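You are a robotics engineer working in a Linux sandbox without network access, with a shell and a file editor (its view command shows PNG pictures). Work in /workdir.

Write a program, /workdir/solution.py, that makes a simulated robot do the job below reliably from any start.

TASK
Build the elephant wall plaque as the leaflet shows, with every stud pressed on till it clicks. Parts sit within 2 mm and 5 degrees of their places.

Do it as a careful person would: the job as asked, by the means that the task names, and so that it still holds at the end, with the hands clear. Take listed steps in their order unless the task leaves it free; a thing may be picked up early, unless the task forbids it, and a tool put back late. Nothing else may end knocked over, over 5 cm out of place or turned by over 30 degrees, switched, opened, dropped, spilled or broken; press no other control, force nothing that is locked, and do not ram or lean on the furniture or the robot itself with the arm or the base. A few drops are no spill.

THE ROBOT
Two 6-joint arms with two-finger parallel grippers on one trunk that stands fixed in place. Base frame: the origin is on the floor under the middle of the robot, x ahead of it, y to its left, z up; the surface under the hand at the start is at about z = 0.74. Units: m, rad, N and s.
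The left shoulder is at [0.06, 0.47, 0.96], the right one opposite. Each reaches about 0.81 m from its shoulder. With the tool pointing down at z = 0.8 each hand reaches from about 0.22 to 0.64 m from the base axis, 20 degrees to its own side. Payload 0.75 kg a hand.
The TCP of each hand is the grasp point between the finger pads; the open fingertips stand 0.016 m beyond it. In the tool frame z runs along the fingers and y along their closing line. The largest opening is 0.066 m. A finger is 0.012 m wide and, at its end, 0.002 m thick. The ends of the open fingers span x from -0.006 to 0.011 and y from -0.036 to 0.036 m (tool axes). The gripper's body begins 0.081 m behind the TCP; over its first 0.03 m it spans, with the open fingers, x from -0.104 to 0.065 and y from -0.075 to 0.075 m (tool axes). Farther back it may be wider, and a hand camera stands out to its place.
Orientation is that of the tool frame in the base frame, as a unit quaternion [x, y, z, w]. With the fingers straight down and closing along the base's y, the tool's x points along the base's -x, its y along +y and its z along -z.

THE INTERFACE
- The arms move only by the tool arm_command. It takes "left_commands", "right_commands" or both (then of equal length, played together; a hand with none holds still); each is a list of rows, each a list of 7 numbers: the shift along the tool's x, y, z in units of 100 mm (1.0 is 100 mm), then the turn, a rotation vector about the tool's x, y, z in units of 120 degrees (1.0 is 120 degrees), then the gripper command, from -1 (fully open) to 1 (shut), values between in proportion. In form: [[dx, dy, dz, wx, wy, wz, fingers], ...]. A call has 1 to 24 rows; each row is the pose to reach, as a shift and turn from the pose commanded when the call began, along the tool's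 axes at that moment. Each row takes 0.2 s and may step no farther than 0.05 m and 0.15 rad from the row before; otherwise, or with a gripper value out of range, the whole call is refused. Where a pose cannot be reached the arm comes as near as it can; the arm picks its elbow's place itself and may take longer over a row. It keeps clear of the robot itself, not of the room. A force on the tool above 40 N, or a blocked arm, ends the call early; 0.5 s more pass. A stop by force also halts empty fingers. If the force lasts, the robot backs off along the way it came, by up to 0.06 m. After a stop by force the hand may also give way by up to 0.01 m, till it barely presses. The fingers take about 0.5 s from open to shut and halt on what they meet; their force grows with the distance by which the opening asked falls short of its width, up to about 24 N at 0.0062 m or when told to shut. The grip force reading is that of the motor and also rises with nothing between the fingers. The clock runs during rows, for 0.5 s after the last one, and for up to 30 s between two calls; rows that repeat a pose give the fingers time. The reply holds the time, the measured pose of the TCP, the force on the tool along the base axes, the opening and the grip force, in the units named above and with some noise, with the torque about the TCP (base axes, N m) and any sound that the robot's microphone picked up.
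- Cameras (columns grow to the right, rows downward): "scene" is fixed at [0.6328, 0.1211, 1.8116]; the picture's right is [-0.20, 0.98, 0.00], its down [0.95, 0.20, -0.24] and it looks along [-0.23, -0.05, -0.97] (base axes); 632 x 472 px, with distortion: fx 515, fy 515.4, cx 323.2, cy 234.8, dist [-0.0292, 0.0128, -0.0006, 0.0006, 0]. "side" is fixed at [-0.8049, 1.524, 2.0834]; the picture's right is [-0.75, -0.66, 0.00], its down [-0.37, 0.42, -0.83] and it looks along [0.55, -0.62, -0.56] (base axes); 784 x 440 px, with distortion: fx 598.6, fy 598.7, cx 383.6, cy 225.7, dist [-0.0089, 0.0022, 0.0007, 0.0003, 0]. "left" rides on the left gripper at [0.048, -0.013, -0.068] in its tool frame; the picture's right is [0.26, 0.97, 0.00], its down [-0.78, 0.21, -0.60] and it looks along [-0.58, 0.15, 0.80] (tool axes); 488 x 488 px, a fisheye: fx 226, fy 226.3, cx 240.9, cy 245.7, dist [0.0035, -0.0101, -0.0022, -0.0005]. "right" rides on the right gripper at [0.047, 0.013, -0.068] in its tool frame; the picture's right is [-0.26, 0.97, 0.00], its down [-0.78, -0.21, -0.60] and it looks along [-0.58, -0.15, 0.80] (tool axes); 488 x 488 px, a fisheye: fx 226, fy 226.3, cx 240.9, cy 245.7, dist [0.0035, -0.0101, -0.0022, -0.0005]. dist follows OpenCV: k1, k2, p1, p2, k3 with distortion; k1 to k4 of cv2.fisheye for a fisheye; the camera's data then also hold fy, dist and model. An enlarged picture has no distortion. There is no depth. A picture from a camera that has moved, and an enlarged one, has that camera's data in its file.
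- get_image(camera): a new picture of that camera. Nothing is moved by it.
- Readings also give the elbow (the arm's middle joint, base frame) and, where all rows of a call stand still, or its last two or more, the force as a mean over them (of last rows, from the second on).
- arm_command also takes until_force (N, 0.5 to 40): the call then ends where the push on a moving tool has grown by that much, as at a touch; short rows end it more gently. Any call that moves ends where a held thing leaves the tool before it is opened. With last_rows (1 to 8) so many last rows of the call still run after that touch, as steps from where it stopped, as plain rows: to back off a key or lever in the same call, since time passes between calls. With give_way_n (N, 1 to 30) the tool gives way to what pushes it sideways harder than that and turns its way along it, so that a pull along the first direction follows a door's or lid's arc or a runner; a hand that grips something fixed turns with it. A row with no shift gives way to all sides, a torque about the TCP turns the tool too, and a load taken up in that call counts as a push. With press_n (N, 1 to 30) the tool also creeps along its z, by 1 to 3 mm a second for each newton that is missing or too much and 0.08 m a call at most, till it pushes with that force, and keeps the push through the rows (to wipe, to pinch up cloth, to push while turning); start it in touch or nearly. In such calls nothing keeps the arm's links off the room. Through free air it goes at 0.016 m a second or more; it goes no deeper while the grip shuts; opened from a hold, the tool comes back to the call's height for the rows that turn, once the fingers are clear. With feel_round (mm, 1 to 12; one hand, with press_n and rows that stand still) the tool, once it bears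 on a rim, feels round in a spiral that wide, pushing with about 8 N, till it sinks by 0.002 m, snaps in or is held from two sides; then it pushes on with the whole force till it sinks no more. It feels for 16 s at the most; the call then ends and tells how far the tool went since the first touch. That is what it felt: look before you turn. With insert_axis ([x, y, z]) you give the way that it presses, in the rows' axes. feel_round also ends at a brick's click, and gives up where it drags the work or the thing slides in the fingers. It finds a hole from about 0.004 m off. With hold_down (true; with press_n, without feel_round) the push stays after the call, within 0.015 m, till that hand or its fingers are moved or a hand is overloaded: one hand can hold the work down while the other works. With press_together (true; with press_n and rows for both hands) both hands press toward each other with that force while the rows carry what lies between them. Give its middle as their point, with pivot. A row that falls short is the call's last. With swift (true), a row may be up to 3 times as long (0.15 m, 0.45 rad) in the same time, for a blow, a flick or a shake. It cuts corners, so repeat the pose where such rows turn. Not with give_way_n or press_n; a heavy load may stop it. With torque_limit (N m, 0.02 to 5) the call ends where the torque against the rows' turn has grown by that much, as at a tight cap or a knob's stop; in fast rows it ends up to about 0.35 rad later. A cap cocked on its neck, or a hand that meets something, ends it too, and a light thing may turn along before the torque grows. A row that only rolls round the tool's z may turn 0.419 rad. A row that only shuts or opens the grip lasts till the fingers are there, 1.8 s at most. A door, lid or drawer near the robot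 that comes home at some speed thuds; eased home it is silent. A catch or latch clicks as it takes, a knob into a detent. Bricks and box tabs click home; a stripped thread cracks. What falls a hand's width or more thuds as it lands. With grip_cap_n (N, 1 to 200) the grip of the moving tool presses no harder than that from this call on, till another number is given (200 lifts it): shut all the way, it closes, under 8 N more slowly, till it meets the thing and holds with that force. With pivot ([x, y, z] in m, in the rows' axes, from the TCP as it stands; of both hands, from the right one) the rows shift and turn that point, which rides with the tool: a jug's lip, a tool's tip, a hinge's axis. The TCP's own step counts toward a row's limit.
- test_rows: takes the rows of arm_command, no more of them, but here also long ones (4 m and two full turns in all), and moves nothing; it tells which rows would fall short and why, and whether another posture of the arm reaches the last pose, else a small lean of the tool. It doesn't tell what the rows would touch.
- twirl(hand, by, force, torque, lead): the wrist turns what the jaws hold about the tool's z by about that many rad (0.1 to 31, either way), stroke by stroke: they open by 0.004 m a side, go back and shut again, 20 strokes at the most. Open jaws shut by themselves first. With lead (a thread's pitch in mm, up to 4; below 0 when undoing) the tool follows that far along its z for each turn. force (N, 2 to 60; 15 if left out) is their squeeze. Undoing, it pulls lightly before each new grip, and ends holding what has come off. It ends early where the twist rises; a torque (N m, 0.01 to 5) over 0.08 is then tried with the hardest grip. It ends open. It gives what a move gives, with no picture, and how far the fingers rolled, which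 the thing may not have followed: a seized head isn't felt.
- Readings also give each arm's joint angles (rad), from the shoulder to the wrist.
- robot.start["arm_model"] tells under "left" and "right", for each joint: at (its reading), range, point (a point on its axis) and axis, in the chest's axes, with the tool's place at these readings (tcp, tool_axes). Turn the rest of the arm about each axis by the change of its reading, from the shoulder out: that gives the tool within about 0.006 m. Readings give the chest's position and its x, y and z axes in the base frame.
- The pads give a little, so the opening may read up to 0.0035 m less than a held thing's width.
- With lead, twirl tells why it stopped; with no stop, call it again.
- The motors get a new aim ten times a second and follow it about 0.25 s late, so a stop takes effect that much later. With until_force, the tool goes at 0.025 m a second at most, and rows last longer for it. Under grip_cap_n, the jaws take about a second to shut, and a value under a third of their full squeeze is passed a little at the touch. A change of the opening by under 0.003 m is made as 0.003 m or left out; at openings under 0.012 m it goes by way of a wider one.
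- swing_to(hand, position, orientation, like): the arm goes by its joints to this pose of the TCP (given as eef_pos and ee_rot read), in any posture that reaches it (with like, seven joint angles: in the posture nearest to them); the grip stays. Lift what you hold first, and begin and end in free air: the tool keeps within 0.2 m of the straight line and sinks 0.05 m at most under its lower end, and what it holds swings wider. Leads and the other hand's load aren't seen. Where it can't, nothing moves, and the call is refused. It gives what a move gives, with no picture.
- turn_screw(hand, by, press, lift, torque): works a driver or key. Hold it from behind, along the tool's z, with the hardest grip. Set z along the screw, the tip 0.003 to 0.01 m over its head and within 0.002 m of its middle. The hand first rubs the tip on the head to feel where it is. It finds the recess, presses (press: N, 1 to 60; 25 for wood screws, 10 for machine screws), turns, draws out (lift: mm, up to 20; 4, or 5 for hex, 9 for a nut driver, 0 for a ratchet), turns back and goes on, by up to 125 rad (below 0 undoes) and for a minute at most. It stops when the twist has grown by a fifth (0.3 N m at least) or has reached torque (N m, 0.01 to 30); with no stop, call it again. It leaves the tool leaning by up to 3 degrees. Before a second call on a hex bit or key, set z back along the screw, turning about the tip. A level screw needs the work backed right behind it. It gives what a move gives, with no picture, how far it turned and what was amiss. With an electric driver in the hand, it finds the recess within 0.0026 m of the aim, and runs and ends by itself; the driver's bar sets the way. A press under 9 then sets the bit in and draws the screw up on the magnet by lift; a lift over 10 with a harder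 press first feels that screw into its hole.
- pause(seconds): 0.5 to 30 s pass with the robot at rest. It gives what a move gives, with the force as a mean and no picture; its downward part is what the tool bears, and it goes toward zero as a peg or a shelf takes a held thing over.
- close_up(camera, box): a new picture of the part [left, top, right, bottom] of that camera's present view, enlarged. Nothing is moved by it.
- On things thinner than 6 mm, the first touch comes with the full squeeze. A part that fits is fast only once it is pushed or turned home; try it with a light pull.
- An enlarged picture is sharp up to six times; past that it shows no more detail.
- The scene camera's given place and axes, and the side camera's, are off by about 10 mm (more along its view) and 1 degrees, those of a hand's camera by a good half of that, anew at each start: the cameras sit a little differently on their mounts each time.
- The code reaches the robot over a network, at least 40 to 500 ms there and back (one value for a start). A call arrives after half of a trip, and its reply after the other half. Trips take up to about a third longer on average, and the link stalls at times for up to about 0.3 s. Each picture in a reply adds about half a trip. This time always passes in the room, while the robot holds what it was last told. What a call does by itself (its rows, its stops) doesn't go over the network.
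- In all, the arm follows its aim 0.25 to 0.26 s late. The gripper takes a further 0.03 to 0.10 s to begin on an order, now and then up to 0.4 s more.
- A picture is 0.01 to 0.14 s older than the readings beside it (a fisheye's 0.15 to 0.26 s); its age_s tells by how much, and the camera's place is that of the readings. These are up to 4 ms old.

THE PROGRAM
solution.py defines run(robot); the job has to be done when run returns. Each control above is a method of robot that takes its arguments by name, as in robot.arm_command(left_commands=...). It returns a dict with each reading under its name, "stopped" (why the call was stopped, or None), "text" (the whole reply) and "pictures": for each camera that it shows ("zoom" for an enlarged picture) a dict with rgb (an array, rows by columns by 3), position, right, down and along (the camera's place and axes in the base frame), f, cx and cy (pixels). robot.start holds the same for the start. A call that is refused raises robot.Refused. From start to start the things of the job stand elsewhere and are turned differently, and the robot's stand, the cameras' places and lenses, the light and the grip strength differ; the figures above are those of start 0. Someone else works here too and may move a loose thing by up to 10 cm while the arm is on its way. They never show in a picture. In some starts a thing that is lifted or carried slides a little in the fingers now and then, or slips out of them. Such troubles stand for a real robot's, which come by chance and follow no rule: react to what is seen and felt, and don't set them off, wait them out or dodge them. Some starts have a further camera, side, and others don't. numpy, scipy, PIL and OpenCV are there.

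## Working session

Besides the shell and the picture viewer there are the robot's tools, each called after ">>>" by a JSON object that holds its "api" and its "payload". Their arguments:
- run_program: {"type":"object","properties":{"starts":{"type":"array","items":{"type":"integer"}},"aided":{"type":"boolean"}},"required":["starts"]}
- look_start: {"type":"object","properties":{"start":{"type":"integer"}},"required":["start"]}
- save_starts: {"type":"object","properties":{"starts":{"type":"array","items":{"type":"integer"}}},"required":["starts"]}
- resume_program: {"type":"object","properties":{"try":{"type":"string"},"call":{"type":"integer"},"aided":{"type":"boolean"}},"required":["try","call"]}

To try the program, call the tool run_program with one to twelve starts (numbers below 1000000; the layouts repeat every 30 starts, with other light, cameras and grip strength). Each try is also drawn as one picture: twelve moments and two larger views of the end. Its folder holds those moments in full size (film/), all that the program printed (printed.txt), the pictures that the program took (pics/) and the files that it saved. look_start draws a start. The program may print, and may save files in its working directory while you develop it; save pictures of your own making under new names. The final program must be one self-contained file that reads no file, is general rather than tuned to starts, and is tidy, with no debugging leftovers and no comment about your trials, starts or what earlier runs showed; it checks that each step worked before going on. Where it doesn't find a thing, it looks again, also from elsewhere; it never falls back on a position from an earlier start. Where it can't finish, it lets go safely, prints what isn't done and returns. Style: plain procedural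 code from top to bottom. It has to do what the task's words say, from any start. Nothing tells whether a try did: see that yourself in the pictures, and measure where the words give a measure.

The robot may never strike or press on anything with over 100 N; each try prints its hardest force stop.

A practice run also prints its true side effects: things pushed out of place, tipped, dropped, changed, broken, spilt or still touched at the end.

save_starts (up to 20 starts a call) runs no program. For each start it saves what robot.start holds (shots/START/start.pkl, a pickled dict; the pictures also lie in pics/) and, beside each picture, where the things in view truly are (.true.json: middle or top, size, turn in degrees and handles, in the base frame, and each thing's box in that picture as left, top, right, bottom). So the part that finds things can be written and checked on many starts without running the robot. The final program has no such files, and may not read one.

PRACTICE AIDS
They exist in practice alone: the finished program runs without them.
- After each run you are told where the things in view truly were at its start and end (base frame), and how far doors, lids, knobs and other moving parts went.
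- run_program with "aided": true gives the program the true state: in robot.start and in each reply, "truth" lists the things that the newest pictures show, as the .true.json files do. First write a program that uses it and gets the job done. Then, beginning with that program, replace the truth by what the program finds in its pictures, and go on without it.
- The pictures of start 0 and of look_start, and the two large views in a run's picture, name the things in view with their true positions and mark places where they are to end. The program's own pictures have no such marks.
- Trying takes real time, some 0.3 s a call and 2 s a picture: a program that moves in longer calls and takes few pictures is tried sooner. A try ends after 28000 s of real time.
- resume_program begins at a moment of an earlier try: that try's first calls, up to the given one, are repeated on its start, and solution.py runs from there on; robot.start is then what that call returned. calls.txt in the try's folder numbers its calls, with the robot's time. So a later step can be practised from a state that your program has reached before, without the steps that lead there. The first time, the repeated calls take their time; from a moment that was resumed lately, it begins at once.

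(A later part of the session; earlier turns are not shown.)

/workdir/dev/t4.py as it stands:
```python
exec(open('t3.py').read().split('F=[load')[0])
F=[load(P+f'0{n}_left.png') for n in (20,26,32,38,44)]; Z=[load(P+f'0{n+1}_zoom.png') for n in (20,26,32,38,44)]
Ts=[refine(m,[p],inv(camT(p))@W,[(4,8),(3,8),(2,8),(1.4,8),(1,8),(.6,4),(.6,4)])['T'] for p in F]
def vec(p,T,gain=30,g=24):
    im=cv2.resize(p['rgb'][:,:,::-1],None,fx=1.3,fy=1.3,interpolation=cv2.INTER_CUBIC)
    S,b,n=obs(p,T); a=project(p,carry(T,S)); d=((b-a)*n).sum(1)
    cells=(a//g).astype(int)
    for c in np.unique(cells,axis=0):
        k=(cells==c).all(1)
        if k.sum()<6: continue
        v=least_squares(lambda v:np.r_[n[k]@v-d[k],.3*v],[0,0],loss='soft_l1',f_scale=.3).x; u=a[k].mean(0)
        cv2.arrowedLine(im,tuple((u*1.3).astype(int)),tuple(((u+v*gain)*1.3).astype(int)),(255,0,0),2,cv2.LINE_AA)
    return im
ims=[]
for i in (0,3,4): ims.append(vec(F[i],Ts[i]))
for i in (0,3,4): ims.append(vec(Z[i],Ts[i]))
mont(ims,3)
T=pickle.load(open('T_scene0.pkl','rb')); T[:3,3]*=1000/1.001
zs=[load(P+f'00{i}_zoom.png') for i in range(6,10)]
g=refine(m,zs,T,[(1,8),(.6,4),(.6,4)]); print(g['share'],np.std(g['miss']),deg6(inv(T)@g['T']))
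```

View /tmp/a.png

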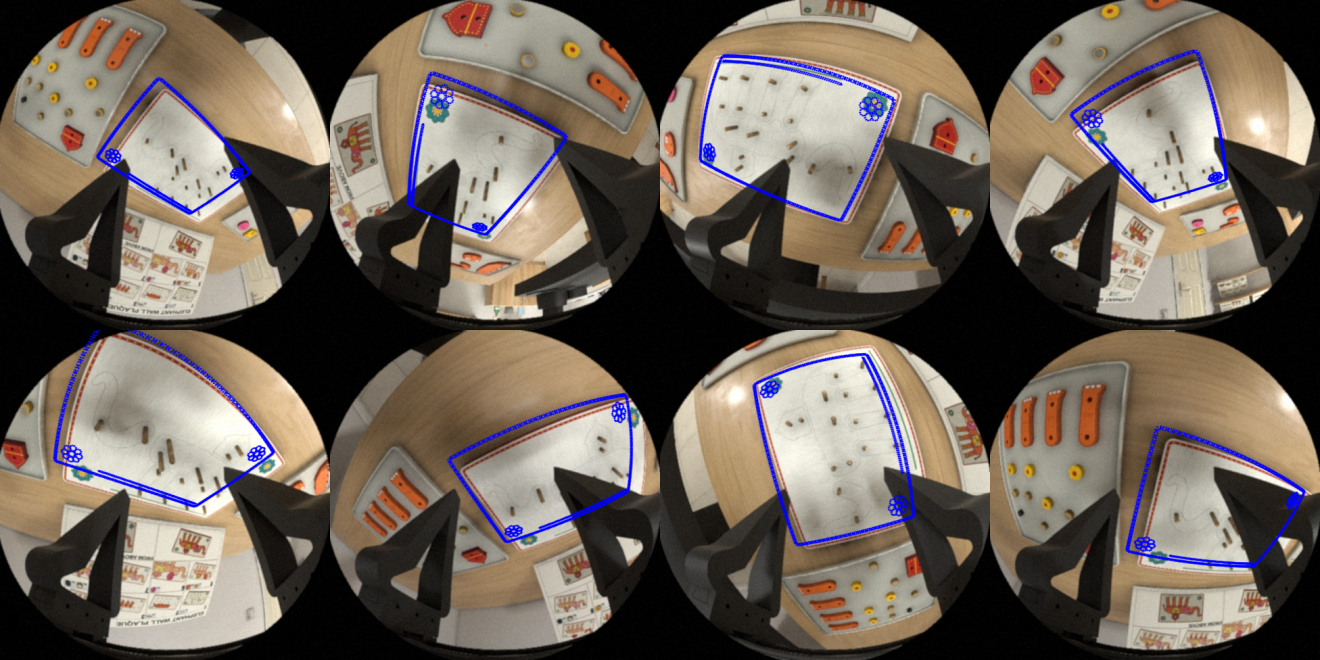

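```bash
cd /workdir; ls; ls dev runs; cat src/s5_look.py
```

```text
__pycache__
dev
pics
runs
shots
solution.py
src
start0
dev:
TZ.pkl
T_scene0.pkl
b1.py
b2.py
b3.py
b4.py
b5.py
b6.py
ba.pkl
c1.py
c2.py
c3.py
c4.py
cam.py
d1.py
d2.py
d3.py
dbg.py
e1.py
e2.py
e3.py
e4.py
e5.py
e6.py
e7.py
e8.py
e9.py
e_.py
ed.py
explib.py
f1.py
f2.py
f3.py
final.sh
full.py
g1.py
k1.py
k10.py
k11.py
k2.py
k3.pkl
k3.py
k4.py
k5.pkl
k5.py
k6.py
k7.py
k8.py
k9.py
l1.py
l10.py
l2.py
l3.py
l4.py
l5.py
l6.py
l7.py
l8.py
l9.py
m1.py
m2.py
m3.py
m4.py
mk.sh
mkr.sh
mont.py
n1.py
n2.py
n3.py
n4.py
n5.py
p1.py
part.py
pins.pkl
q1.py
q2.py
q3.py
q4.py
q5.py
q6.py
r1.py
r2.py
rest.py
s1.py
s2.py
s3.py
s4.py
s5.py
show.py
studs.pkl
t1.py
t2.py
t3.py
t4.py
t5.py
t6.py
t7.py
t8.py
t_.py
util.py
v1.py
v2.py
w.sh
x1.py
x2.py
x3.py
x_.py
xlib.py

runs:
037_start104
037_start109
037_start76
037_start77
037_start78
037_start79
037_start90
037_start91
037_start92
037_start94
037_start96
037_start98
038_start100
038_start101
038_start102
038_start103
038_start105
038_start106
038_start107
038_start108
038_start93
038_start95
038_start97
038_start99
039_start20
039_start21
039_start22
039_start23
039_start24
039_start25
039_start26
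039_start27
039_start28
039_start29
040_start26


# ---------------------------------------------------------------- looking

# Stages of fitting, from coarse to fine.
FINE_MARKS = [(0.6, 6), (0.6, 4)]
ANY_MARKS = [(4, 8), (3, 8), (2, 8), (1.4, 8), (1, 8)] + FINE_MARKS
CLOSE_MARKS = [(2, 6), (1, 6), (1, 4)]
OUTLINE = [(3, 10), (2, 6), (1.4, 4)]
RINGS = [(5, 6), (3, 6), (2, 4), (1.5, 3)]
ASKEW = np.array([6, 6, 6, 0.25, 0.25, 0.15])       # how far off a thing may be after a mishap
ALIKE = np.array([1, 1, 0, 0, 0, 30]) / 15          # scales the gap between two sightings of one thing to under 1
WELL_SEEN = 0.32                                    # a sighting of less merit is only a guess
# The tool's poses over the plaque for calibrating: outward, across, height, roll and lean (degrees).
ROUND = ((-70, 0, 190, 0, 0), (-20, 70, 120, -70, 0), (0, 30, 110, -155, -20), (-90, 20, 130, -20, 10),
         (-20, -30, 100, 10, 20), (-20, -70, 110, 70, 0), (20, -10, 120, 150, -25), (0, 0, 95, 30, -10))


def shoot(robot, arm):
    """A picture from a hand's camera, with the joint angles and the camera's true pose."""
    picture = robot.get_image(camera=arm["hand"])["pictures"][arm["hand"]]
    picture["q"] = arm["q"] = solve(arm["told"], read_camera(picture) @ inv(arm["mount"]), arm["q"])
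    picture["pose"] = tool(arm) @ arm["camera"]
    return picture


def zoom(robot, arm, points):
    """An enlarged picture of these points from a hand's camera."""
    pixels = project(arm["lens"], carry(inv(tool(arm) @ arm["camera"]), points))
    middle = np.clip((pixels.min(0) + pixels.max(0)) / 2, 60, 428)
    half = np.clip(np.ptp(pixels, axis=0).max() / 2 + 10, 42, min(120, middle.min(), 487 - middle.max()))
    picture = robot.close_up(camera=arm["hand"], box=np.r_[middle - half, middle + half].astype(int).tolist())
    picture = picture["pictures"]["zoom"]
    told = forward(arm["told"], arm["q"])[0] @ arm["mount"]
    picture["pose"] = tool(arm) @ arm["camera"] @ inv(told) @ read_camera(picture)
    return picture


def overhead(picture, centre, radius, step):
    """A square of level ground round centre: its points, their pixels and which of them the picture shows."""
    span = np.arange(-radius, radius + step, step)
    points = lifted(np.stack(np.meshgrid(span, span), -1)) + centre
    pixels = project(picture, carry(inv(picture["pose"]), points))
    return points, pixels, within(picture, pixels)


def summits(scores, least, count):
    """The rows and columns of the highest local maxima."""
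    found = np.argwhere((scores >= cv2.dilate(scores, np.ones((13, 13)))) & (scores > least))
    return [tuple(at) for at in sorted(found, key=lambda at: -scores[tuple(at)])[:count]]


def seek_plaque(picture, height):
    """The plaque's pose as told by a teal flower and the red border, or None."""
    points, pixels, shown = overhead(picture, (420, 0, height), 500, 2.0)
    teal, red = (sample(likeness(picture, colour), pixels) * shown for colour in (TEAL, RED))
    teal, red = cv2.blur(teal, (13, 13)), cv2.blur(red, (9, 9)) - cv2.blur(red, (21, 21))
    border, fits = lifted(np.vstack([KIT["plaque"]["dots"][0], (-118, -74)])), []
    for at in summits(teal, 0.08, 6):
        poses = [flat(*points[at], yaw) @ flat(-118, -74) for yaw in np.radians(np.arange(0, 360, 1.5))]
        spots = np.array([carry(T, border) - points[0, 0] for T in poses])[..., :2] / 2
        scores = np.clip(sample(red, spots[:, :-1]), 0, 0.05).mean(1) + 0.1 * sample(teal, spots[:, -1:])[:, 0]
        for k, _ in summits(scores[:, None], 0, 3):
            prior = (poses[k], (20, 20, 20, 0.05, 0.05, 0.1))
            fits.append(refine(KIT["plaque"], picture, poses[k], ANY_MARKS, prior))
    best = max(fits, key=lambda fit: fit["count"], default=None)
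    dbg("seek plaque", sorted(f["count"] for f in fits)[::-1][:6])  #D
    return flat(*best["T"][:3, 3], yaw_of(best["T"])) if best and best["count"] > 400 else None


def find_plaque(robot):
    """Looks for the plaque with the hands parked, and then from several places above the table."""
    for arm in ARMS.values():
        park(robot, arm)
    height = 753 if WORK["plaque"] is None else WORK["plaque"][2, 3]
    for hand, place, yaw in (("left", (380, 180, 960), -1.4), ("right", (360, -60, 960), 1.4),
                             ("left", (340, 60, 980), 0), ("left", (400, 320, 960), -1.4),
                             ("right", (380, -240, 960), 1.4)):
        take_turn(robot, ARMS[hand])
        move(robot, ARMS[hand], raised(tool(ARMS[hand]), max(0, 900 - tool(ARMS[hand])[2, 3])), leaning(place, yaw))
        found = seek_plaque(shoot(robot, ARMS[hand]), height)
        if found is not None:
            return found
    raise RuntimeError("the plaque isn't to be seen")


def fit_arm(arm, views, tips):
    """Fits the joints' offsets, the camera's mount and the stand's place to views of the plaque and fingertips."""
    def corrected(x):
        stand = WORK["plaque"] @ twist(x[12:]) @ inv(WORK["plaque"])
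        told = arm["told"]
        return dict(told, at=told["at"] - x[:6], points=carry(stand, told["points"]), tool=stand @ told["tool"],
                    axes=told["axes"] @ stand[:3, :3].T), arm["mount"] @ twist(x[6:12])

    def misses(x):
        chain, camera = corrected(x)
        found = [weight @ untwist(inv(forward(chain, q)[0] @ camera @ T) @ WORK["plaque"]) for q, T, weight in views]
        if tips is not None:
            found.append((carry(camera, tips) - TIP)[1:] / 0.1)
        return np.concatenate(found + [x / spread])

    spread = np.r_[[0.05] * 6, [6] * 3, [0.012] * 3, 20, 20, 12, 0.008, 0.008, 0.08]
    result = least_squares(misses, np.zeros(18), x_scale=spread, loss="soft_l1")
    arm["true"], arm["camera"] = corrected(result.x)
    arm["x"] = result.x  #D
    return np.abs(result.fun[:6 * len(views)]).reshape(-1, 6).max(1)


def view_plaque(arm, picture):
    """A view for fit_arm: the joint angles, the plaque in the camera's frame and the weight of that."""
    picture["pose"] = forward(arm["true"], picture["q"])[0] @ arm["camera"]
    fit = refine(KIT["plaque"], picture, WORK["plaque"], ANY_MARKS)
    weight = inv(np.linalg.cholesky(4 * fit["cov"] + np.diag(np.repeat([0.3, 0.001], 3) ** 2)))
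    return fit["count"], (picture["q"], inv(picture["pose"]) @ fit["T"], weight)


def view_tips(arm, pictures):
    """Where the point between the open fingertips lies in the camera's frame."""
    sites = np.array([[x, side * (arm["width"] / 2 + 0.14), 0] for side in (1, -1) for x in np.linspace(-2, 5, 12)])
    model = {"colour": BLACK, "rims": sites[None], "outward": -np.sign(sites) * [0, 1, 0]}
    T, spread, found = pose(DOWN @ np.diag([-1, -1, 1]), TIP), (0.01, 3, 3, 1e-4, 1e-4, 1e-4), []
    for picture in pictures:
        fit = refine(model, dict(picture, pose=arm["camera"]), T, OUTLINE, (T, spread), match_outline)
        if fit["share"] > 0.8:
            found.append(carry(inv(arm["camera"]), fit["T"][:3, 3]))
    return np.median(found, axis=0) if len(found) > 2 else None


def calibrate(robot, arm):
    """Looks at the plaque from a round of poses and learns where the hand truly is."""
    take_turn(robot, arm)
    for attempt in range(3):
        middle, side = WORK["plaque"][:3, 3], np.sign(arm["told"]["points"][1, 1])
        bearing = np.arctan2(*(middle - arm["told"]["points"][1])[1::-1])
        pictures, views = [], []
        for out, across, height, roll, lean in ROUND:
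            place = middle + carry(flat(yaw=bearing), (out, side * across, height))
            goal = drawn_in(arm["true"], leaning(place, bearing + side * np.radians(roll), np.radians(lean)), 570)
            travel(robot, arm, flat(x=min(0, middle[0] + 10 - goal[0, 3])) @ goal)
            pictures.append(shoot(robot, arm))
            count, view = view_plaque(arm, pictures[-1])
            if count > 250:
                views.append(view)
                fit_arm(arm, views, None)
        seen = [view_plaque(arm, picture) for picture in pictures]
        WORK["plaque"] = WORK["plaque"] @ flat(yaw=np.pi)
        turned = [view_plaque(arm, picture) for picture in pictures]
        dbg("flip", sum(count for count, _ in seen), sum(count for count, _ in turned))  #D
        if sum(count for count, _ in turned) > sum(count for count, _ in seen):
            seen = turned
        else:
            WORK["plaque"] = WORK["plaque"] @ flat(yaw=np.pi)
        views = [view for count, view in seen if count > 250]
        if len(views) > 3:
            views = [view for view, miss in zip(views, fit_arm(arm, views, None)) if miss < 3]
        if len(views) >= 6 - attempt:
            fit_arm(arm, views, view_tips(arm, pictures))
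            dbg("calibrate", arm["hand"], len(views), np.degrees(arm["x"][:6]).round(1), arm["x"][6:9].round(1), arm["x"][12:15].round(1))  #D
            return
        WORK["plaque"] = find_plaque(robot)
        take_turn(robot, arm)
    raise RuntimeError(f"the {arm['hand']} hand's camera can't make out the plaque")


def watch_plaque(picture, spread=4.0):
    """Measures the plaque anew, within about spread of where it was.  Says whether enough of it is seen."""
    old = WORK["plaque"]
    prior = (old, np.array([1, 1, 0.4, 0.001, 0.001, 0.008]) * spread)
    fit = most(refine(KIT["plaque"], picture, old, stages, prior) for stages in (FINE_MARKS, ANY_MARKS))
    dbg("plaque", fit["count"], "%.2f" % fit["share"], deg(inv(old) @ fit["T"]), "sd", np.sqrt(np.diag(fit["cov"]))[:3])  #D
    picture["fit"] = ("plaque", fit)  #D
    if fit["count"] > 120:
        WORK["plaque"] = fit["T"]
    return fit["count"] > 120


def stencil(model, yaw, step):
    """Weights that sum a thing's own ground and take off a band round it, and its inlay if it has one."""
    half = int(norm(model["edge"], axis=1).max() / step) + 7
    inside = np.zeros((2 * half + 1, 2 * half + 1), np.uint8)
    corners = carry(flat(yaw=yaw), lifted(model["edge"]))[:, :2] / step + half
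    cv2.fillPoly(inside, [np.round(16 * corners).astype(np.int32)], 1, shift=4)
    band = cv2.dilate(inside, np.ones((3, 3)), iterations=5) - cv2.dilate(inside, np.ones((3, 3)), iterations=2)
    if not model.get("inlay"):
        return inside / inside.sum() - band / band.sum()
    disc = cv2.circle(np.zeros_like(inside), (half, half), int(model["inlay"] / step), 1, -1)
    return (inside - disc) / (inside - disc).sum() - 0.6 * band / band.sum() - 0.4 * disc / disc.sum()


def rested(picture, kind, point):
    """Slides a point along the line of sight to where a thing's top would be if it lay on the plaque or a part."""
    eye = picture["pose"][:3, 3]
    for ground in fitted()[::-1] + [{"kind": "plaque", "T": WORK["plaque"]}]:
        top = eye + (point - eye) * (ground["T"][2, 3] + KIT[kind]["thick"] - eye[2]) / (point[2] - eye[2])
        if "marks" in KIT[ground["kind"]] and covers(ground, top):
            return top
    return point


def hints(picture, kind, centre, radius):
    """Places within radius of centre that look like this kind of thing: a score and the likeliest poses."""
    model = KIT[kind]
    points, pixels, shown = overhead(picture, (*centre[:2], WORK["plaque"][2, 3] + 1), radius + 50, 1.5)
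    like = sample(likeness(picture, model["colour"]), pixels) * shown
    yaws = np.radians(np.arange(0, 360, 10)) if "marks" in model else [0]
    scores = np.array([cv2.filter2D(like, -1, stencil(model, yaw, 1.5)) for yaw in yaws])
    ground = cv2.medianBlur((255 * like.clip(0, 0.45)).astype(np.uint8), 71) / 255
    best = scores.max(0) / (1 - ground) * (norm(points[..., :2] - centre[:2], axis=-1) < radius)
    found = []
    for at in summits(best, 0.25, 8) if "marks" in model else summits(best, 0.12, 14):
        top, likeliest = rested(picture, kind, points[at]), np.argsort(-scores[:, at[0], at[1]])[:4]
        found.append((best[at], [flat(*top, yaws[k]) for k in likeliest]))
    return found


def by_leaflet(T):
    """Whether a pose lies behind the plaque, where the leaflet's drawings might pass for things."""
    x, y = T[:2, 3] - WORK["plaque"][:2, 3]
    return x > 150 and abs(y) < 200


def credit(kind, T):
    """How far a sighting is to be trusted.  Shadows pass for black, and fitted parts for others of their colour."""
    colour = KIT[kind]["colour"]
    doubts = sum(other["kind"] == kind and norm(gap(other["T"], T) * ALIKE) < 1 for other in WORK["missed"])
    doubts += 2 * any(KIT[other["kind"]]["colour"] == colour and covers(other, T[:3, 3], 8) for other in fitted())
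    return (0.55 if colour == BLACK else 1) / 2 ** doubts


def seek(picture, kinds, centre, radius):
    """The things of these kinds that a picture shows lying flat within radius of centre."""
    spread, found = (8, 8, 4, 0.005, 0.005, 0.2), []
    for kind in kinds:
        for score, poses in hints(picture, kind, centre, radius):
            fit = most(refine(KIT[kind], picture, T, OUTLINE, (T, spread), match_outline) for T in poses)
            T, share = fit["T"], fit["count"] / len(KIT[kind]["outward"])
            merit = share * np.sqrt(score) * credit(kind, T)
            if share > 0.65 and abs(T[2, 3] - poses[0][2, 3]) < 16 and (merit > 0.65 or not by_leaflet(T)):
                found.append({"kind": kind, "T": T, "merit": merit})
    return found


def seek_overturned(robot, arm, picture, kind, centre, radius):
    """Finds an overturned part by two dark holes in bare wood, and tells by its edges which hole is which."""
    points, pixels, shown = overhead(picture, (*centre[:2], WORK["plaque"][2, 3] + 1), radius, 1.0)
    light = sample(blurred(picture, 0.5), pixels).max(-1).clip(1, 255)
    woody = cv2.blur(sample(likeness(picture, WOOD), pixels), (15, 15)) > 0.5
    dark = 1 - cv2.blur(light, (3, 3)) / cv2.morphologyEx(light, cv2.MORPH_CLOSE, np.ones((11, 11)))
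    dots = [points[at] for at in summits(dark * (cv2.erode(1.0 * (woody & shown), np.ones((3, 3)))), 0.3, 10)]
    model, (first, last), found = KIT[kind], lifted(KIT[kind]["holes"][[0, -1]]), []
    pairs = [(a, b) for a, b in combinations(dots, 2) if abs(norm(b - a) / norm(last - first) - 1) < 0.15]
    dbg("overturned", len(dots), [(a.round(), b.round()) for a, b in pairs])  #D
    for a, b in pairs[:3]:
        yaw = np.angle((b - a) @ [1, 1j, 0] / ((last - first) @ [1, 1j, 0]))
        poses = [flat(*(a + b) / 2, yaw + turn) @ flat(*-(first + last) / 2) for turn in (0, np.pi)]
        closer = zoom(robot, arm, np.vstack([carry(T, model["rims"][0]) for T in poses]))
        fit = most(fit_closely(model, [closer], T, ASKEW, T) for T in poses)
        closer["fit"] = (kind, fit); dbg(fit["count"], "%.2f" % fit["share"], deg(fit["T"]))  #D
        if fit["share"] > 0.6 and fit["T"][2, 2] > 0.85:
            found.append({"kind": kind, "T": fit["T"], "merit": fit["share"] * credit(kind, fit["T"])})
    return found


def rim_near(picture, thing):
    """Points round a thing where the grey edge of a large patch borders on the table's wood: a tray's rim."""
    radius = norm(KIT[thing["kind"]]["edge"], axis=1).max() + 40
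    points, pixels, shown = overhead(picture, thing["T"][:3, 3], radius, 1.5)
    rgb = sample(blurred(picture, 0.5), pixels)
    light = shown * rgb.max(-1) / np.percentile(rgb.max(-1), 70)
    woody, free = sample(likeness(picture, WOOD), pixels) > 0.5, np.ones(shown.shape, np.uint8)
    for other in WORK["loose"]:
        cv2.fillPoly(free, [((outline_of(other) - points[0, 0])[:, :2] / 1.5).astype(np.int32)], 0)
    wood, rest = (cv2.morphologyEx((mask & (light > 0.35)).astype(np.uint8), cv2.MORPH_OPEN, np.ones((8, 8)))
                  for mask in (woody & free, cv2.blur(1.0 * woody, (5, 5)) < 0.55))
    grey = (np.ptp(rgb, axis=-1) < 0.2 * rgb.max(-1)) & (light > 0.55)
    return points[grey & (free & rest & cv2.dilate(wood, np.ones((7, 7))) > 0)][::2]


def outline_of(thing):
    return carry(thing["T"], lifted(KIT[thing["kind"]]["edge"]))


def covers(thing, point, margin=0):
    return depth_in(outline_of(thing), point) > -margin


def fitted():
    return [{"kind": kind, "T": WORK["plaque"] @ place, "merit": 9} for kind, place in WORK["fitted"]]


def bears(thing, top):
    """Whether this is a fitted part on which something with its top at that point could lie."""
    return thing["merit"] == 9 and "marks" in KIT[thing["kind"]] and top[2] > thing["T"][2, 3] + 6


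def piled(one, other):
    """Whether two loose parts are so plain and so unlike that both are to be believed where they overlap."""
    models = KIT[one["kind"]], KIT[other["kind"]]
    return (models[0]["colour"] != models[1]["colour"] and all("marks" in model for model in models)
            and all(0.6 < thing["merit"] < 9 for thing in (one, other)))


def distinct(things):
    """Of things that would overlap, keeps the likeliest.  A part counts for more than a stud."""
    kept = fitted()
    for thing in sorted(things, key=lambda thing: -thing["merit"] * (1.5 if "marks" in KIT[thing["kind"]] else 1)):
        inner = 0.7 * outline_of(thing)[::4] + 0.3 * thing["T"][:3, 3]
        others = [other for other in kept if not bears(other, thing["T"][:3, 3]) and not piled(thing, other)]
        if not any(np.mean([covers(other, point) for point in inner]) > 0.3 for other in others):
            kept.append(thing)
    return kept[len(WORK["fitted"]):]


def search(robot, arm, kinds, centre, radius):
    """Adds what the hand sees of these kinds to the loose things.  Studs are too small to tell unless enlarged."""
    picture = shoot(robot, arm)
    studs = [kind for kind in kinds if "radius" in KIT[kind]]
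    parts = [kind for kind in kinds if "marks" in KIT[kind]]
    WORK["loose"] = distinct(WORK["loose"] + seek(picture, parts, centre, radius))
    for kind in parts:
        if kind in WORK["dropped"] and lacking(kind):
            WORK["loose"] = distinct(WORK["loose"] + seek_overturned(robot, arm, picture, OVER + kind, centre, radius))
    specks = [hint for kind in studs for hint in hints(picture, kind, centre, radius)]
    specks = [poses[0][:3, 3] for _, poses in sorted(specks, key=lambda hint: -hint[0])]
    specks.sort(key=lambda p: p[2] > WORK["plaque"][2, 3] + 15)
    for _ in range(6):
        seen = [thing for thing in WORK["loose"] + fitted() if thing["merit"] > WELL_SEEN]
        specks = [p for p in specks if not any(covers(thing, p, 6) and not bears(thing, p) for thing in seen)]
        if not specks or not any(lacking(kind) for kind in studs):
            break
        near = np.array([p for p in specks if norm(p - specks[0]) < 100])
        middle = near[0] + np.clip((near.min(0) + near.max(0)) / 2 - near[0], -40, 40)
        closer = zoom(robot, arm, middle + lifted(circle((0, 0), 70)))
        WORK["loose"] = distinct(WORK["loose"] + seek(closer, studs, middle, 80))
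        specks = [p for p in specks if norm((p - middle)[:2]) > 60]


def known(kind):
    """How many loose things of this kind have been seen well."""
    return sum(thing["kind"] in (kind, OVER + kind) and thing["merit"] > WELL_SEEN for thing in WORK["loose"])


def needed(kind):
    """How many things of this kind are yet to be fitted."""
    return [step[0] for step in STEPS[len(WORK["fitted"]):]].count(kind)


def lacking(kind):
    return known(kind) < needed(kind)


def survey(robot, arm, strips, x=420):
    """Looks over strips of the table on an arm's side of the plaque for the things that aren't known."""
    side = np.sign(arm["told"]["points"][1, 1])
    for strip in strips:
        kinds = [kind for kind in KIT if lacking(kind)]
        if kinds:
            take_turn(robot, arm)
            place = (x, WORK["plaque"][1, 3] + side * strip, WORK["plaque"][2, 3] + 190)
            travel(robot, arm, drawn_in(arm["true"], leaning(place, -side * 1.5)))
            search(robot, arm, kinds, tool(arm)[:3, 3], 380)
            dbg("survey", arm["hand"], strip, " ".join("%s%.2f" % (t["kind"][:3], t["merit"]) for t in WORK["loose"]))  #D


def fit_closely(model, zooms, T, spread, rough):
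    """Fits a thing's marks or rings.  A poor fit is tried from other starts, and at last with the thing askew."""
    marked = "marks" in model
    matcher, stages = (match, CLOSE_MARKS) if marked else (match_rings, RINGS)
    turns = np.array([1, 1, 1, 1, 1, 1e-3 if "radius" in model else 1])
    starts = [(rough, stages)]
    if "radius" not in model:
        starts += [(T, stages[1:]), (T, [(4, 8), (3, 6)] + stages)]
    fit = most(refine(model, zooms, *start, (T, turns * spread), matcher) for start in starts)
    for spot in np.vstack([circle((0, 0), radius, 6 * radius) for radius in ([2] if marked else [1, 2, 3, 4])]):
        if fit["share"] < 0.78:
            fit = most([fit, refine(model, zooms, T @ flat(*spot), stages, (T, turns * spread), matcher)])
    askew, prior, foot = fit, (T, turns * ASKEW), flat(z=-model["thick"])
    stages = [(8, 12), (6, 8), (3, 8)][:2 + marked] + stages
    for scatter in np.random.default_rng(0).normal(size=(16 if marked else 100, 6)):
        if askew["share"] < 0.7 or (askew is not fit and askew["share"] < 0.8):
            start = T @ foot @ twist(scatter * prior[1] * np.repeat([0.3, 1], 3)) @ inv(foot)
            if marked:
                start = refine(model, zooms, start, [(8, 10), (5, 8), (3, 6)], prior, match_outline)["T"]
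            askew = most([askew, refine(model, zooms, start, stages, prior, matcher)])
    return askew if askew["count"] > 1.25 * fit["count"] and askew["share"] > 0.62 else fit


def measure(robot, arm, picture, kind, T, spread):
    """Fits a thing near the pose T in a picture and then in enlargements.  Returns its pose, or None."""
    model = KIT[kind]
    prior = (T, np.r_[spread[:5], 1e-4] if "radius" in model else spread)
    fit = refine(model, picture, T, OUTLINE, prior, match_outline)
    rims = carry(fit["T"] if fit["share"] > 0.4 else T, model["rims"].reshape(-1, 3))
    pixels = project(picture, carry(inv(picture["pose"]), rims))
    aside = norm(pixels - 243, axis=1)
    rims, pixels = (points[aside < max(165, aside.min() + 50)] for points in (rims, pixels))
    along = pixels[:, np.ptp(pixels, axis=0).argmax()]
    halves = along > (along.min() + along.max()) / 2
    zooms = [zoom(robot, arm, points) for points in ([rims[halves], rims[~halves]] if np.ptp(along) > 200 else [rims])]
    fit = most(refine(model, zooms, start, [(6, 8), (3, 6), (2, 4)], prior, match_outline) for start in (T, fit["T"]))
    dbg("measure", kind, "outline", fit["count"], "%.2f" % fit["share"], deg(inv(T) @ fit["T"]))  #D
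    zooms[-1]["asked"] = (kind, T, spread, fit["T"], len(zooms))  #D
    fit = fit_closely(model, zooms, T, np.array(spread), fit["T"])
    DBG[-1] += " lines %d %.2f %s" % (fit["count"], fit["share"], deg(inv(T) @ fit["T"]))  #D
    for z in zooms: z["fit"] = (kind, dict(fit, good=fit.get("good", []) if len(zooms) == 1 else []))  #D
    sure = fit["share"] > (0.35 if "marks" in model else 0.55) and fit["count"] > 0.25 * len(model["sites"])
    return fit["T"] if sure else None
```

```bash
cd /workdir; cp /tmp/final_039.py solution.py; cat /tmp/t4.py; cat dev/final.sh dev/mk.sh dev/x_.py dev/full.py
```

```text
import sys; sys.path.insert(0,'/workdir/dev')
from util import *
L=loadlog('040_start26')
ims=[]
for i,e in enumerate(L):
    if 'right' in e['pics'] and len(ims)<8:
        p=pic(e); WORK['plaque']=e['plaque']; arm=ARMS['right']
        p['pose']=forward(arm['told'],p['q'])[0]@arm['mount']
        fit=refine(KIT['plaque'],p,e['plaque'],ANY_MARKS)
        print(i+1,fit['count'],deg(inv(e['plaque'])@fit['T']))
        ims.append(overlay(p,[(KIT['plaque'],{'T':e['plaque']})]))
grid(ims,4,330)
#!/bin/sh
cd /workdir; cat src/s[0-9]*.py | grep -v '#D$' > solution.py; python -m py_compile solution.py; wc -l solution.py
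#!/bin/sh
# mk.sh exp.py : experiment on top of src (without s9)
cd /workdir; cat src/s[0-9]*.py dev/dbg.py dev/$1 > solution.py; python -m py_compile solution.py
def run(robot):
    robot = Spy(robot)
    try:
        set_up(robot); get_ready(robot)
    except BaseException as e:
        import traceback; print(traceback.format_exc()[-200:])
    finally:
        dump(robot)
job = run
def run(robot):
    robot = Spy(robot)
    try:
        job(robot)
    except BaseException as e:
        import traceback; print(traceback.format_exc()[-400:])
    finally:
        dump(robot)
```

```bash
cd /workdir; cat src/s2_vision.py | sed -n 1,220p; cat dev/util.py; grep -n "def get_ready" -A32 src/s9_run.py; grep -n "def set_up" -A30 src/*.py | head -60
```

```text
# ---------------------------------------------------------------- measuring in pictures

BLURS = 0.1 * 2 ** (np.arange(14) / 2)      # the blurs (mm) at which a model's profiles are kept
SPACINGS = 0.05 + 0.5 * BLURS               # the spacing of a profile's samples at each blur
HALF = 6                                    # a profile has this many samples to each side
WINDOW = np.hanning(2 * HALF + 5)[2:-2] / np.hanning(2 * HALF + 5)[2:-2].sum()


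def project(picture, points):
    """Pixels of points given in the camera's frame."""
    x, y, z = np.moveaxis(points, -1, 0)
    k = picture.get("dist")
    if picture.get("model") == "fisheye":
        r = np.hypot(x, y) + 1e-9
        t = np.arctan2(r, z)
        scale = t * (1 + k[0] * t ** 2 + k[1] * t ** 4 + k[2] * t ** 6 + k[3] * t ** 8) / r
        scale = np.where(t < 1.3, scale, 1e3)
    else:
        scale = 1 / np.maximum(z, 1e-3)
        if k is not None:
            r2 = np.minimum((x * x + y * y) * scale ** 2, 1.5)
            scale = scale * (1 + k[0] * r2 + k[1] * r2 ** 2)
    pixels = np.stack([x * scale * picture["f"] + picture["cx"],
                       y * scale * picture.get("fy", picture["f"]) + picture["cy"]], -1)
    return np.clip(pixels - 0.25 * (picture.get("model") == "fisheye"), -9999, 9999)


def within(picture, pixels, margin=2):
    height, width = picture["rgb"].shape[:2]
    inside = (pixels > margin).all(-1) & (pixels[..., 0] < width - 1 - margin) & (pixels[..., 1] < height - 1 - margin)
    if picture.get("model") == "fisheye":
        inside &= norm(pixels - [width / 2, height / 2], axis=-1) < 0.485 * width
    return inside


def sample(image, pixels):
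    return cv2.remap(image, pixels.astype(np.float32), None, cv2.INTER_CUBIC, borderMode=cv2.BORDER_REPLICATE)


def blurred(picture, blur):
    if blur not in picture:
        picture[blur] = cv2.GaussianBlur(picture["rgb"].astype(np.float32), (0, 0), blur)
    return picture[blur]


def prepare(model):
    """Paints a model and keeps, for sites along all its marks, the colour profile across the mark."""
    grain, low = model["grain"], model["line"].min(0) - 30
    width, height = np.ceil((np.ptp(model["line"], axis=0) + 60) / grain).astype(int)
    canvas = np.full((height, width, 3), model.get("around", model["colour"]), np.uint8)
    dots, lengthwise = model.get("dots", (np.zeros((0, 2)), np.zeros((0, 2))))
    for colour, shape, stroke in ([(model["colour"], model["line"], 0)] + model["marks"]
                                  + [(YELLOW, circle(dot, 1.0), 0) for dot in dots]):
        corners = [np.round((shape - low) / grain * 16).astype(np.int32)]
        if stroke:
            cv2.polylines(canvas, corners, True, colour, round(stroke / grain) - 1, cv2.LINE_8, 4)
        else:
            cv2.fillPoly(canvas, corners, colour, cv2.LINE_8, 4)
    sites, normals = [], []
    for colour, shape, stroke in model["marks"]:
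        points, across = walk(shape, model["step"])
        for side in ((-0.5, 0.5) if stroke > 1 else (0,)):
            sites.append(points + side * stroke * across)
            normals.append(across)
    sites, first = np.unique(np.vstack(sites), axis=0, return_index=True)
    normals = np.vstack([np.vstack(normals)[first], lengthwise, lengthwise])
    repeating = np.arange(len(normals)) >= len(sites)
    sites = np.vstack([sites, dots - lengthwise, dots + lengthwise])
    profiles, channels = [], []
    for blur, step in zip(BLURS, SPACINGS):
        while blur > 3 * grain:
            canvas, grain = cv2.pyrDown(canvas), 2 * grain
        offsets = np.arange(-HALF, HALF + 1) * step
        image = cv2.GaussianBlur(canvas, (0, 0), 0.95 * blur / grain)
        cuts = sample(image, (sites[:, None] + offsets[:, None] * normals[:, None] - low) / grain).astype(float)
        cuts -= np.einsum("nlc,l->nc", cuts, WINDOW)[:, None]
        channels.append(np.einsum("nlc,l->nc", cuts ** 2, WINDOW).argmax(1))
        profiles.append(cuts[np.arange(len(sites)), :, channels[-1]])
    model.update(sites=lifted(sites), normals=lifted(normals), repeating=repeating,
                 profiles=np.array(profiles), channels=np.array(channels))


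def match(model, picture, T, blur, reach):
    """Slides each site's profile along its normal.  T is the model's pose in the camera's frame."""
    sites, normals = model["sites"], model["normals"]
    pixels, size = pixel_sizes(picture, T, sites, normals)
    level = np.round(2 * np.log2(np.maximum(size, 1e-3) * np.hypot(blur, 1.0) / BLURS[0])).astype(int)
    aliased = model["repeating"] & ((reach > 4) | (level > 6))
    use = np.flatnonzero(within(picture, pixels, 5) & (level < len(BLURS)) & ~aliased)
    level = np.maximum(level[use], 0)
    template = model["profiles"][level, use]
    contrast = np.sqrt(template ** 2 @ WINDOW)
    keep = contrast > 4
    use, level, template, contrast = use[keep], level[keep], template[keep], contrast[keep]
    if len(use) < 8:
        return None
    sites, normals, step = sites[use], normals[use], SPACINGS[level]
    offsets = np.arange(-HALF - reach, HALF + reach + 1) * step[:, None]
    pixels = project(picture, carry(T, sites[:, None] + offsets[..., None] * normals[:, None]))
    cuts = sample(blurred(picture, blur), pixels)[np.arange(len(use)), :, model["channels"][level, use]]
    cuts = sliding_window_view(cuts, 2 * HALF + 1, axis=1)
    spread = np.maximum(cuts ** 2 @ WINDOW - (cuts @ WINDOW) ** 2, 0) + (0.12 * contrast[:, None]) ** 2 + 1
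    scores = np.einsum("nkl,nl->nk", cuts, template * WINDOW) / np.sqrt(spread) / contrast[:, None]
    scores *= within(picture, pixels[:, HALF:-HALF], 4)
    return {"use": use, "scores": scores, "step": step, "size": size[use], "slopes": slopes(T, sites, normals)}


def likeness(picture, colour):
    """How well each pixel has this hue, from 0 (grey, or another hue) to 1.  For black: how dark it is."""
    if colour not in picture:
        rgb = blurred(picture, 0.5) + 1
        if colour == BLACK:
            like = 1.25 - rgb.max(-1) / np.percentile(rgb.max(-1), 70) * 1.25
        else:
            hue = np.divide(colour, sum(colour))
            like = 1 - norm(rgb / rgb.sum(-1, keepdims=True) - hue, axis=-1) / norm(hue - 1 / 3)
        picture[colour] = np.clip(like, 0, 1).astype(np.float32)
    return picture[colour]


def match_outline(model, picture, T, blur, reach):
    """Seeks the edge of a thing's colour: at its top or at its foot, whichever the camera sees outermost."""
    eye, rims, normals = inv(T)[:3, 3], model["rims"], model["outward"]
    seen = (rims - eye) * eye[2] / (eye[2] - rims[..., 2:])
    sites = rims[(seen * normals).sum(-1).argmax(0), np.arange(len(normals))]
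    pixels, size = pixel_sizes(picture, T, sites, normals)
    use = np.flatnonzero(within(picture, pixels, 5) & (size < 5))
    if len(use) < 8:
        return None
    sites, normals, size = sites[use], normals[use], size[use]
    step = np.maximum(size, 0.15) * blur / 2
    offsets = np.arange(-3 - reach, 4 + reach) * step[:, None]
    pixels = project(picture, carry(T, sites[:, None] + offsets[..., None] * normals[:, None]))
    cuts = sample(likeness(picture, model["colour"]), pixels)
    fall = sliding_window_view(cuts, 7, axis=1) @ np.array([2, 3, 2, 0, -2, -3, -2]) / 7
    ground = cuts.min(1, keepdims=True).clip(0, 0.45)
    scores = np.tanh(3.5 * fall / (1 - ground)) * within(picture, pixels[:, 3:-3], 4)
    return {"use": use, "scores": scores, "step": step, "size": size, "slopes": slopes(T, sites, normals)}


def match_rings(model, picture, T, blur, reach):
    """Seeks edges as steps of any colour: for a stud, whose sides mirror what is round it, and for bare wood."""
    sites, normals, eye = model["sites"], model["normals"], inv(T)[:3, 3]
    pixels, size = pixel_sizes(picture, T, sites, normals)
    facing = ((eye - sites) * normals).sum(1) / (eye[2] - sites[:, 2])
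    use = np.flatnonzero(within(picture, pixels, 5) & (size < 1) & (facing > np.where(sites[:, 2] < -5, 0.06, -0.7)))
    if len(use) < 8:
        return None
    sites, normals, step = sites[use], normals[use], size[use] * blur / 2
    offsets = np.arange(-3 - reach, 4 + reach) * step[:, None]
    pixels = project(picture, carry(T, sites[:, None] + offsets[..., None] * normals[:, None]))
    cuts = np.sqrt(np.maximum(sample(blurred(picture, blur), pixels), 0) + 8)
    fall = norm(sliding_window_view(cuts, 7, axis=1) @ np.array([1, 2, 2, 0, -2, -2, -1]) / 5, axis=-1)
    scores = fall / (fall + 0.06) * within(picture, pixels[:, 3:-3], 4)
    return {"use": use, "scores": scores, "step": step, "size": size[use], "slopes": slopes(T, sites, normals)}


def pixel_sizes(picture, T, sites, normals):
    """The sites' pixels, and how many mm along each normal a pixel spans."""
    pixels = project(picture, carry(T, sites))
    across = project(picture, carry(T, sites + 0.1 * normals)) - pixels
    along = project(picture, carry(T, sites + 0.1 * np.cross(normals, (0, 0, 1)))) - pixels
    return pixels, 0.1 * norm(along, axis=1) / (np.abs(across[:, 0] * along[:, 1] - across[:, 1] * along[:, 0]) + 1e-9)


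def slopes(T, sites, normals):
    """How far each site seems to move along its normal for a small twist of the model."""
    rays = sites - inv(T)[:3, 3]
    pull = normals.copy()
    pull[:, 2] = -(normals * rays).sum(1) / rays[:, 2]
    return np.c_[pull, np.cross(sites, pull)]


def peaks(found, nearness):
    """The offset (mm) and the score of each site's best match, near ones preferred."""
    scores = found["scores"]
    reach = scores.shape[1] // 2
    left, middle, right = scores[:, :-2], scores[:, 1:-1], scores[:, 2:]
    merit = np.where((middle >= left) & (middle >= right), middle, -1) - nearness * np.abs(np.arange(1 - reach, reach))
    rows, best = np.arange(len(scores)), merit.argmax(1)
    a, b, c = left[rows, best], middle[rows, best], right[rows, best]
    offset = best + 1 - reach + np.clip(0.5 * (a - c) / np.minimum(a - 2 * b + c, -1e-6), -0.5, 0.5)
    return offset * found["step"], np.where(merit[rows, best] > -1, b, 0)


def refine(model, pictures, T, stages, prior=None, matcher=match):
    """Fits a model's pose to a picture, or to a list of them.  A stage is (blur, reach).

    prior is (pose, the spread of each part of a twist from it).  The result has the pose T, the number
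    and share of the sites that agree with it, and its covariance."""
    pictures = pictures if isinstance(pictures, list) else [pictures]
    fit = {"T": T, "count": 0, "share": 0.0, "cov": np.eye(6) * 1e4}
    for blur, reach in stages:
        found = [matcher(model, picture, inv(picture["pose"]) @ T, blur, reach) for picture in pictures]
        found = [f for f in found if f]
        if not found:
            return dict(fit, count=0, share=0.0)
        offset, score = np.hstack([peaks(f, 0.15 / reach) for f in found])
        unit = np.concatenate([np.maximum(f["size"] * np.hypot(blur, 1), 0.12) for f in found])
        rows, offset = np.vstack([f["slopes"] for f in found]) / unit[:, None], offset / unit
        trust = np.clip((score - 0.55) / 0.35, 0, 1)
        stiff = 1 / np.square(prior[1] if prior else (50, 50, 50, 0.3, 0.3, 0.3))
        home = untwist(inv(T) @ prior[0]) if prior else np.zeros(6)
        change = np.zeros(6)
        for scale in np.geomspace(0.4 * reach, 0.35, 8):
            weight = trust / (1 + ((offset - rows @ change) / scale) ** 2 / 2) ** 2
            normal = rows.T @ (rows * weight[:, None]) + np.diag(stiff)
            change = np.linalg.solve(normal, rows.T @ (weight * offset) + stiff * home)
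        T = T @ twist(change)
        good = (np.abs(offset - rows @ change) < 0.8) & (score > 0.7)
        fit = {"T": T, "count": int(good.sum()), "share": good.mean(), "cov": inv(normal)}
        fit["good"] = np.concatenate([f["use"] for f in found])[good]  #D
    return fit


def most(fits):
    return max(fits, key=lambda fit: fit["count"])
import json,pickle,sys,os,time,glob
import numpy as np
for f in sorted(glob.glob('/workdir/src/s[0-9]*.py'))+['/workdir/dev/dbg.py']: exec(compile(open(f).read(),f,'exec'))
np.set_printoptions(precision=2, suppress=True, linewidth=200)
def deg6(T):
    v=untwist(T); v[3:]=np.degrees(v[3:]); return v
def overlay(p,items,scale=1):
    im=cv2.resize(p['rgb'][:,:,::-1],None,fx=scale,fy=scale,interpolation=cv2.INTER_CUBIC)
    for model,fit in items:
        T=inv(p['pose'])@fit['T']
        if 'sites' in model and not fit.get('outline'): S=model['sites']
        else:
            eye,rims,n=inv(T)[:3,3],model['rims'],model['outward']; S=rims[(((rims-eye)*eye[2]/(eye[2]-rims[...,2:]))*n).sum(-1).argmax(0),np.arange(len(n))]
        uv=(project(p,carry(T,S))+.5)*scale-.5; g=np.zeros(len(uv),bool); g[[i for i in fit.get('good',[]) if i<len(g)]]=True
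        for q,ok in zip(uv,g): cv2.circle(im,tuple(np.round(q*16).astype(int)),12,(0,255,0) if ok else (255,0,0),-1,cv2.LINE_AA,4)
    return im
def grid(ims,n=3,size=None):
    if size: ims=[cv2.resize(i,(size,size),interpolation=cv2.INTER_AREA) for i in ims]
    ims=list(ims)+[np.zeros_like(ims[0])]*(-len(ims)%n); cv2.imwrite('/tmp/a.png',np.vstack([np.hstack(ims[i:i+n]) for i in range(0,len(ims),n)]))
def last(k=1): return sorted(glob.glob('/workdir/runs/*'))[-k]
def truth(s):
    th={}
    for f in glob.glob(f'/workdir/shots/{s}/pics/*.true.json'):
        for t in json.load(open(f))['things']: th[(t['name'],tuple(t['centre']))]=t
    return list(th.values())
def loadlog(d):
    d='/workdir/runs/'+os.path.basename(d)
    D=pickle.load(open(d+'/log.pkl','rb')); ARMS.update(D['arms']); WORK.update(D['work']); SNAPS.update(D.get('snaps',{}))
    if 'sites' not in KIT['plaque']: [prepare(m) for m in KIT.values() if 'marks' in m]
    files=sorted((f for f in glob.glob(d+'/pics/*.png') if not os.path.basename(f).startswith('000_')),key=lambda f:int(os.path.basename(f).split('_')[0]))
    for f,e in zip(files,[e for e in D['log'] if e['pics']]): e['file']=f
    return D['log']
def pic(e):
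    c,p=list(e['pics'].items())[0]; p=dict(p)
    p['rgb']=cv2.imdecode(p['png'],1) if 'png' in p else cv2.imread(e['file'])[:,:,::-1].copy()
    return p
def plot(series,title='',w=260,h=220):
    im=np.full((h,w,3),255,np.uint8); P=np.vstack([np.c_[x,y] for x,y,c in series]); lo,hi=P.min(0),P.max(0); sp=np.maximum(hi-lo,1e-9)
    f=lambda p:np.round((p-lo)/sp*[w-20,-(h-40)]+[10,h-20]).astype(int)
    z=f(np.zeros(2)); cv2.line(im,(0,z[1]),(w,z[1]),(200,200,200)); cv2.line(im,(z[0],0),(z[0],h),(200,200,200))
    for x,y,c in series:
        for p in f(np.c_[x,y]): cv2.circle(im,tuple(map(int,p)),1,c,-1)
    cv2.putText(im,'%s y %.3g..%.3g'%(title,lo[1],hi[1]),(2,12),0,.4,(0,0,0)); cv2.putText(im,'x %.3g..%.3g'%(lo[0],hi[0]),(2,h-5),0,.4,(0,0,0)); cv2.rectangle(im,(0,0),(w-1,h-1),(0,0,0))
    return im
5:def get_ready(robot):
6-    """Finds the plaque, learns the arms' errors on it and finds the things in the trays."""
7-    WORK["plaque"] = find_plaque(robot)
8-    for arm in ARMS.values():
9-        calibrate(robot, arm)
10-        survey(robot, arm, (200, 340, 480))
11-
12-
13-def build(robot):
14-    """Works through the leaflet.  Stops at a step that fails in all its tries."""
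15-    for kind, layers, pins in STEPS[len(WORK["fitted"]):]:
16-        snapshot()  #D
17-        troubled = False
18-        for _ in range(14):
19-            try:
20-                if troubled:
21-                    clear_up(robot)
22-                    troubled = False
23-                if advance(robot, kind, place_of(kind, layers, pins), pins):
24-                    break
25-            except (RuntimeError, robot.Refused) as trouble:
26-                print(f"Trying again: {trouble}.")
27-                dbg("TROUBLE", trouble)  #D
28-                troubled = True
29-        else:
30-            return
31-
32-
33-def run(robot):
34-    set_up(robot)
35-    try:
36-        get_ready(robot)
37-        build(robot)
src/s4_move.py:21:def set_up(robot):
src/s4_move.py-22-    for hand in ("left", "right"):
src/s4_move.py-23-        chain = read_chain(robot.start, hand)
src/s4_move.py-24-        lens = robot.start["pictures"][hand]
src/s4_move.py-25-        mount = inv(read_tool(robot.start, hand)) @ read_camera(lens)
src/s4_move.py-26-        ARMS[hand] = {"hand": hand, "told": chain, "true": chain, "mount": mount, "camera": mount,
src/s4_move.py-27-                      "lens": lens, "opening": 66, "way": np.zeros(6), "load": None, "thing": None}
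src/s4_move.py-28-    note(robot.start)
src/s4_move.py-29-    for arm in ARMS.values():
src/s4_move.py-30-        arm["aim"] = arm["q"] + sag(arm, arm["q"])[0]
src/s4_move.py-31-    for model in KIT.values():
src/s4_move.py-32-        if "marks" in model:
src/s4_move.py-33-            prepare(model)
src/s4_move.py-34-
src/s4_move.py-35-
src/s4_move.py-36-def note(reply):
src/s4_move.py-37-    """Keeps a reply's readings.  The joint angles are coarse, so the tool's pose is blended into them."""
src/s4_move.py-38-    for hand, arm in ARMS.items():
src/s4_move.py-39-        q = np.array(reply[hand + "_joint angles"])[JOINTS]
src/s4_move.py-40-        T, jacobian = forward(arm["told"], q)
src/s4_move.py-41-        weights = 0.0007 / np.repeat([0.1, 0.0008], 3)
src/s4_move.py-42-        rows, misses = jacobian * weights[:, None], gap(T, read_tool(reply, hand)) * weights
src/s4_move.py-43-        arm["q"] = q + np.linalg.solve(rows.T @ rows + np.eye(6), rows.T @ misses)
src/s4_move.py-44-        arm["width"], arm["push"] = 1000 * reply[hand + "_gripper_width"], reply[hand + "_ft_force"][2]
src/s4_move.py-45-    WORK["clicks"] += any(sound in str(reply.get("heard", "")) for sound in ("snap", "click"))
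src/s4_move.py-46-    if reply.get("heard"): dbg("HEARD", reply["heard"])  #D
src/s4_move.py-47-
src/s4_move.py-48-
src/s4_move.py-49-def tool(arm):
src/s4_move.py-50-    return forward(arm["true"], arm["q"])[0]
src/s4_move.py-51-
```

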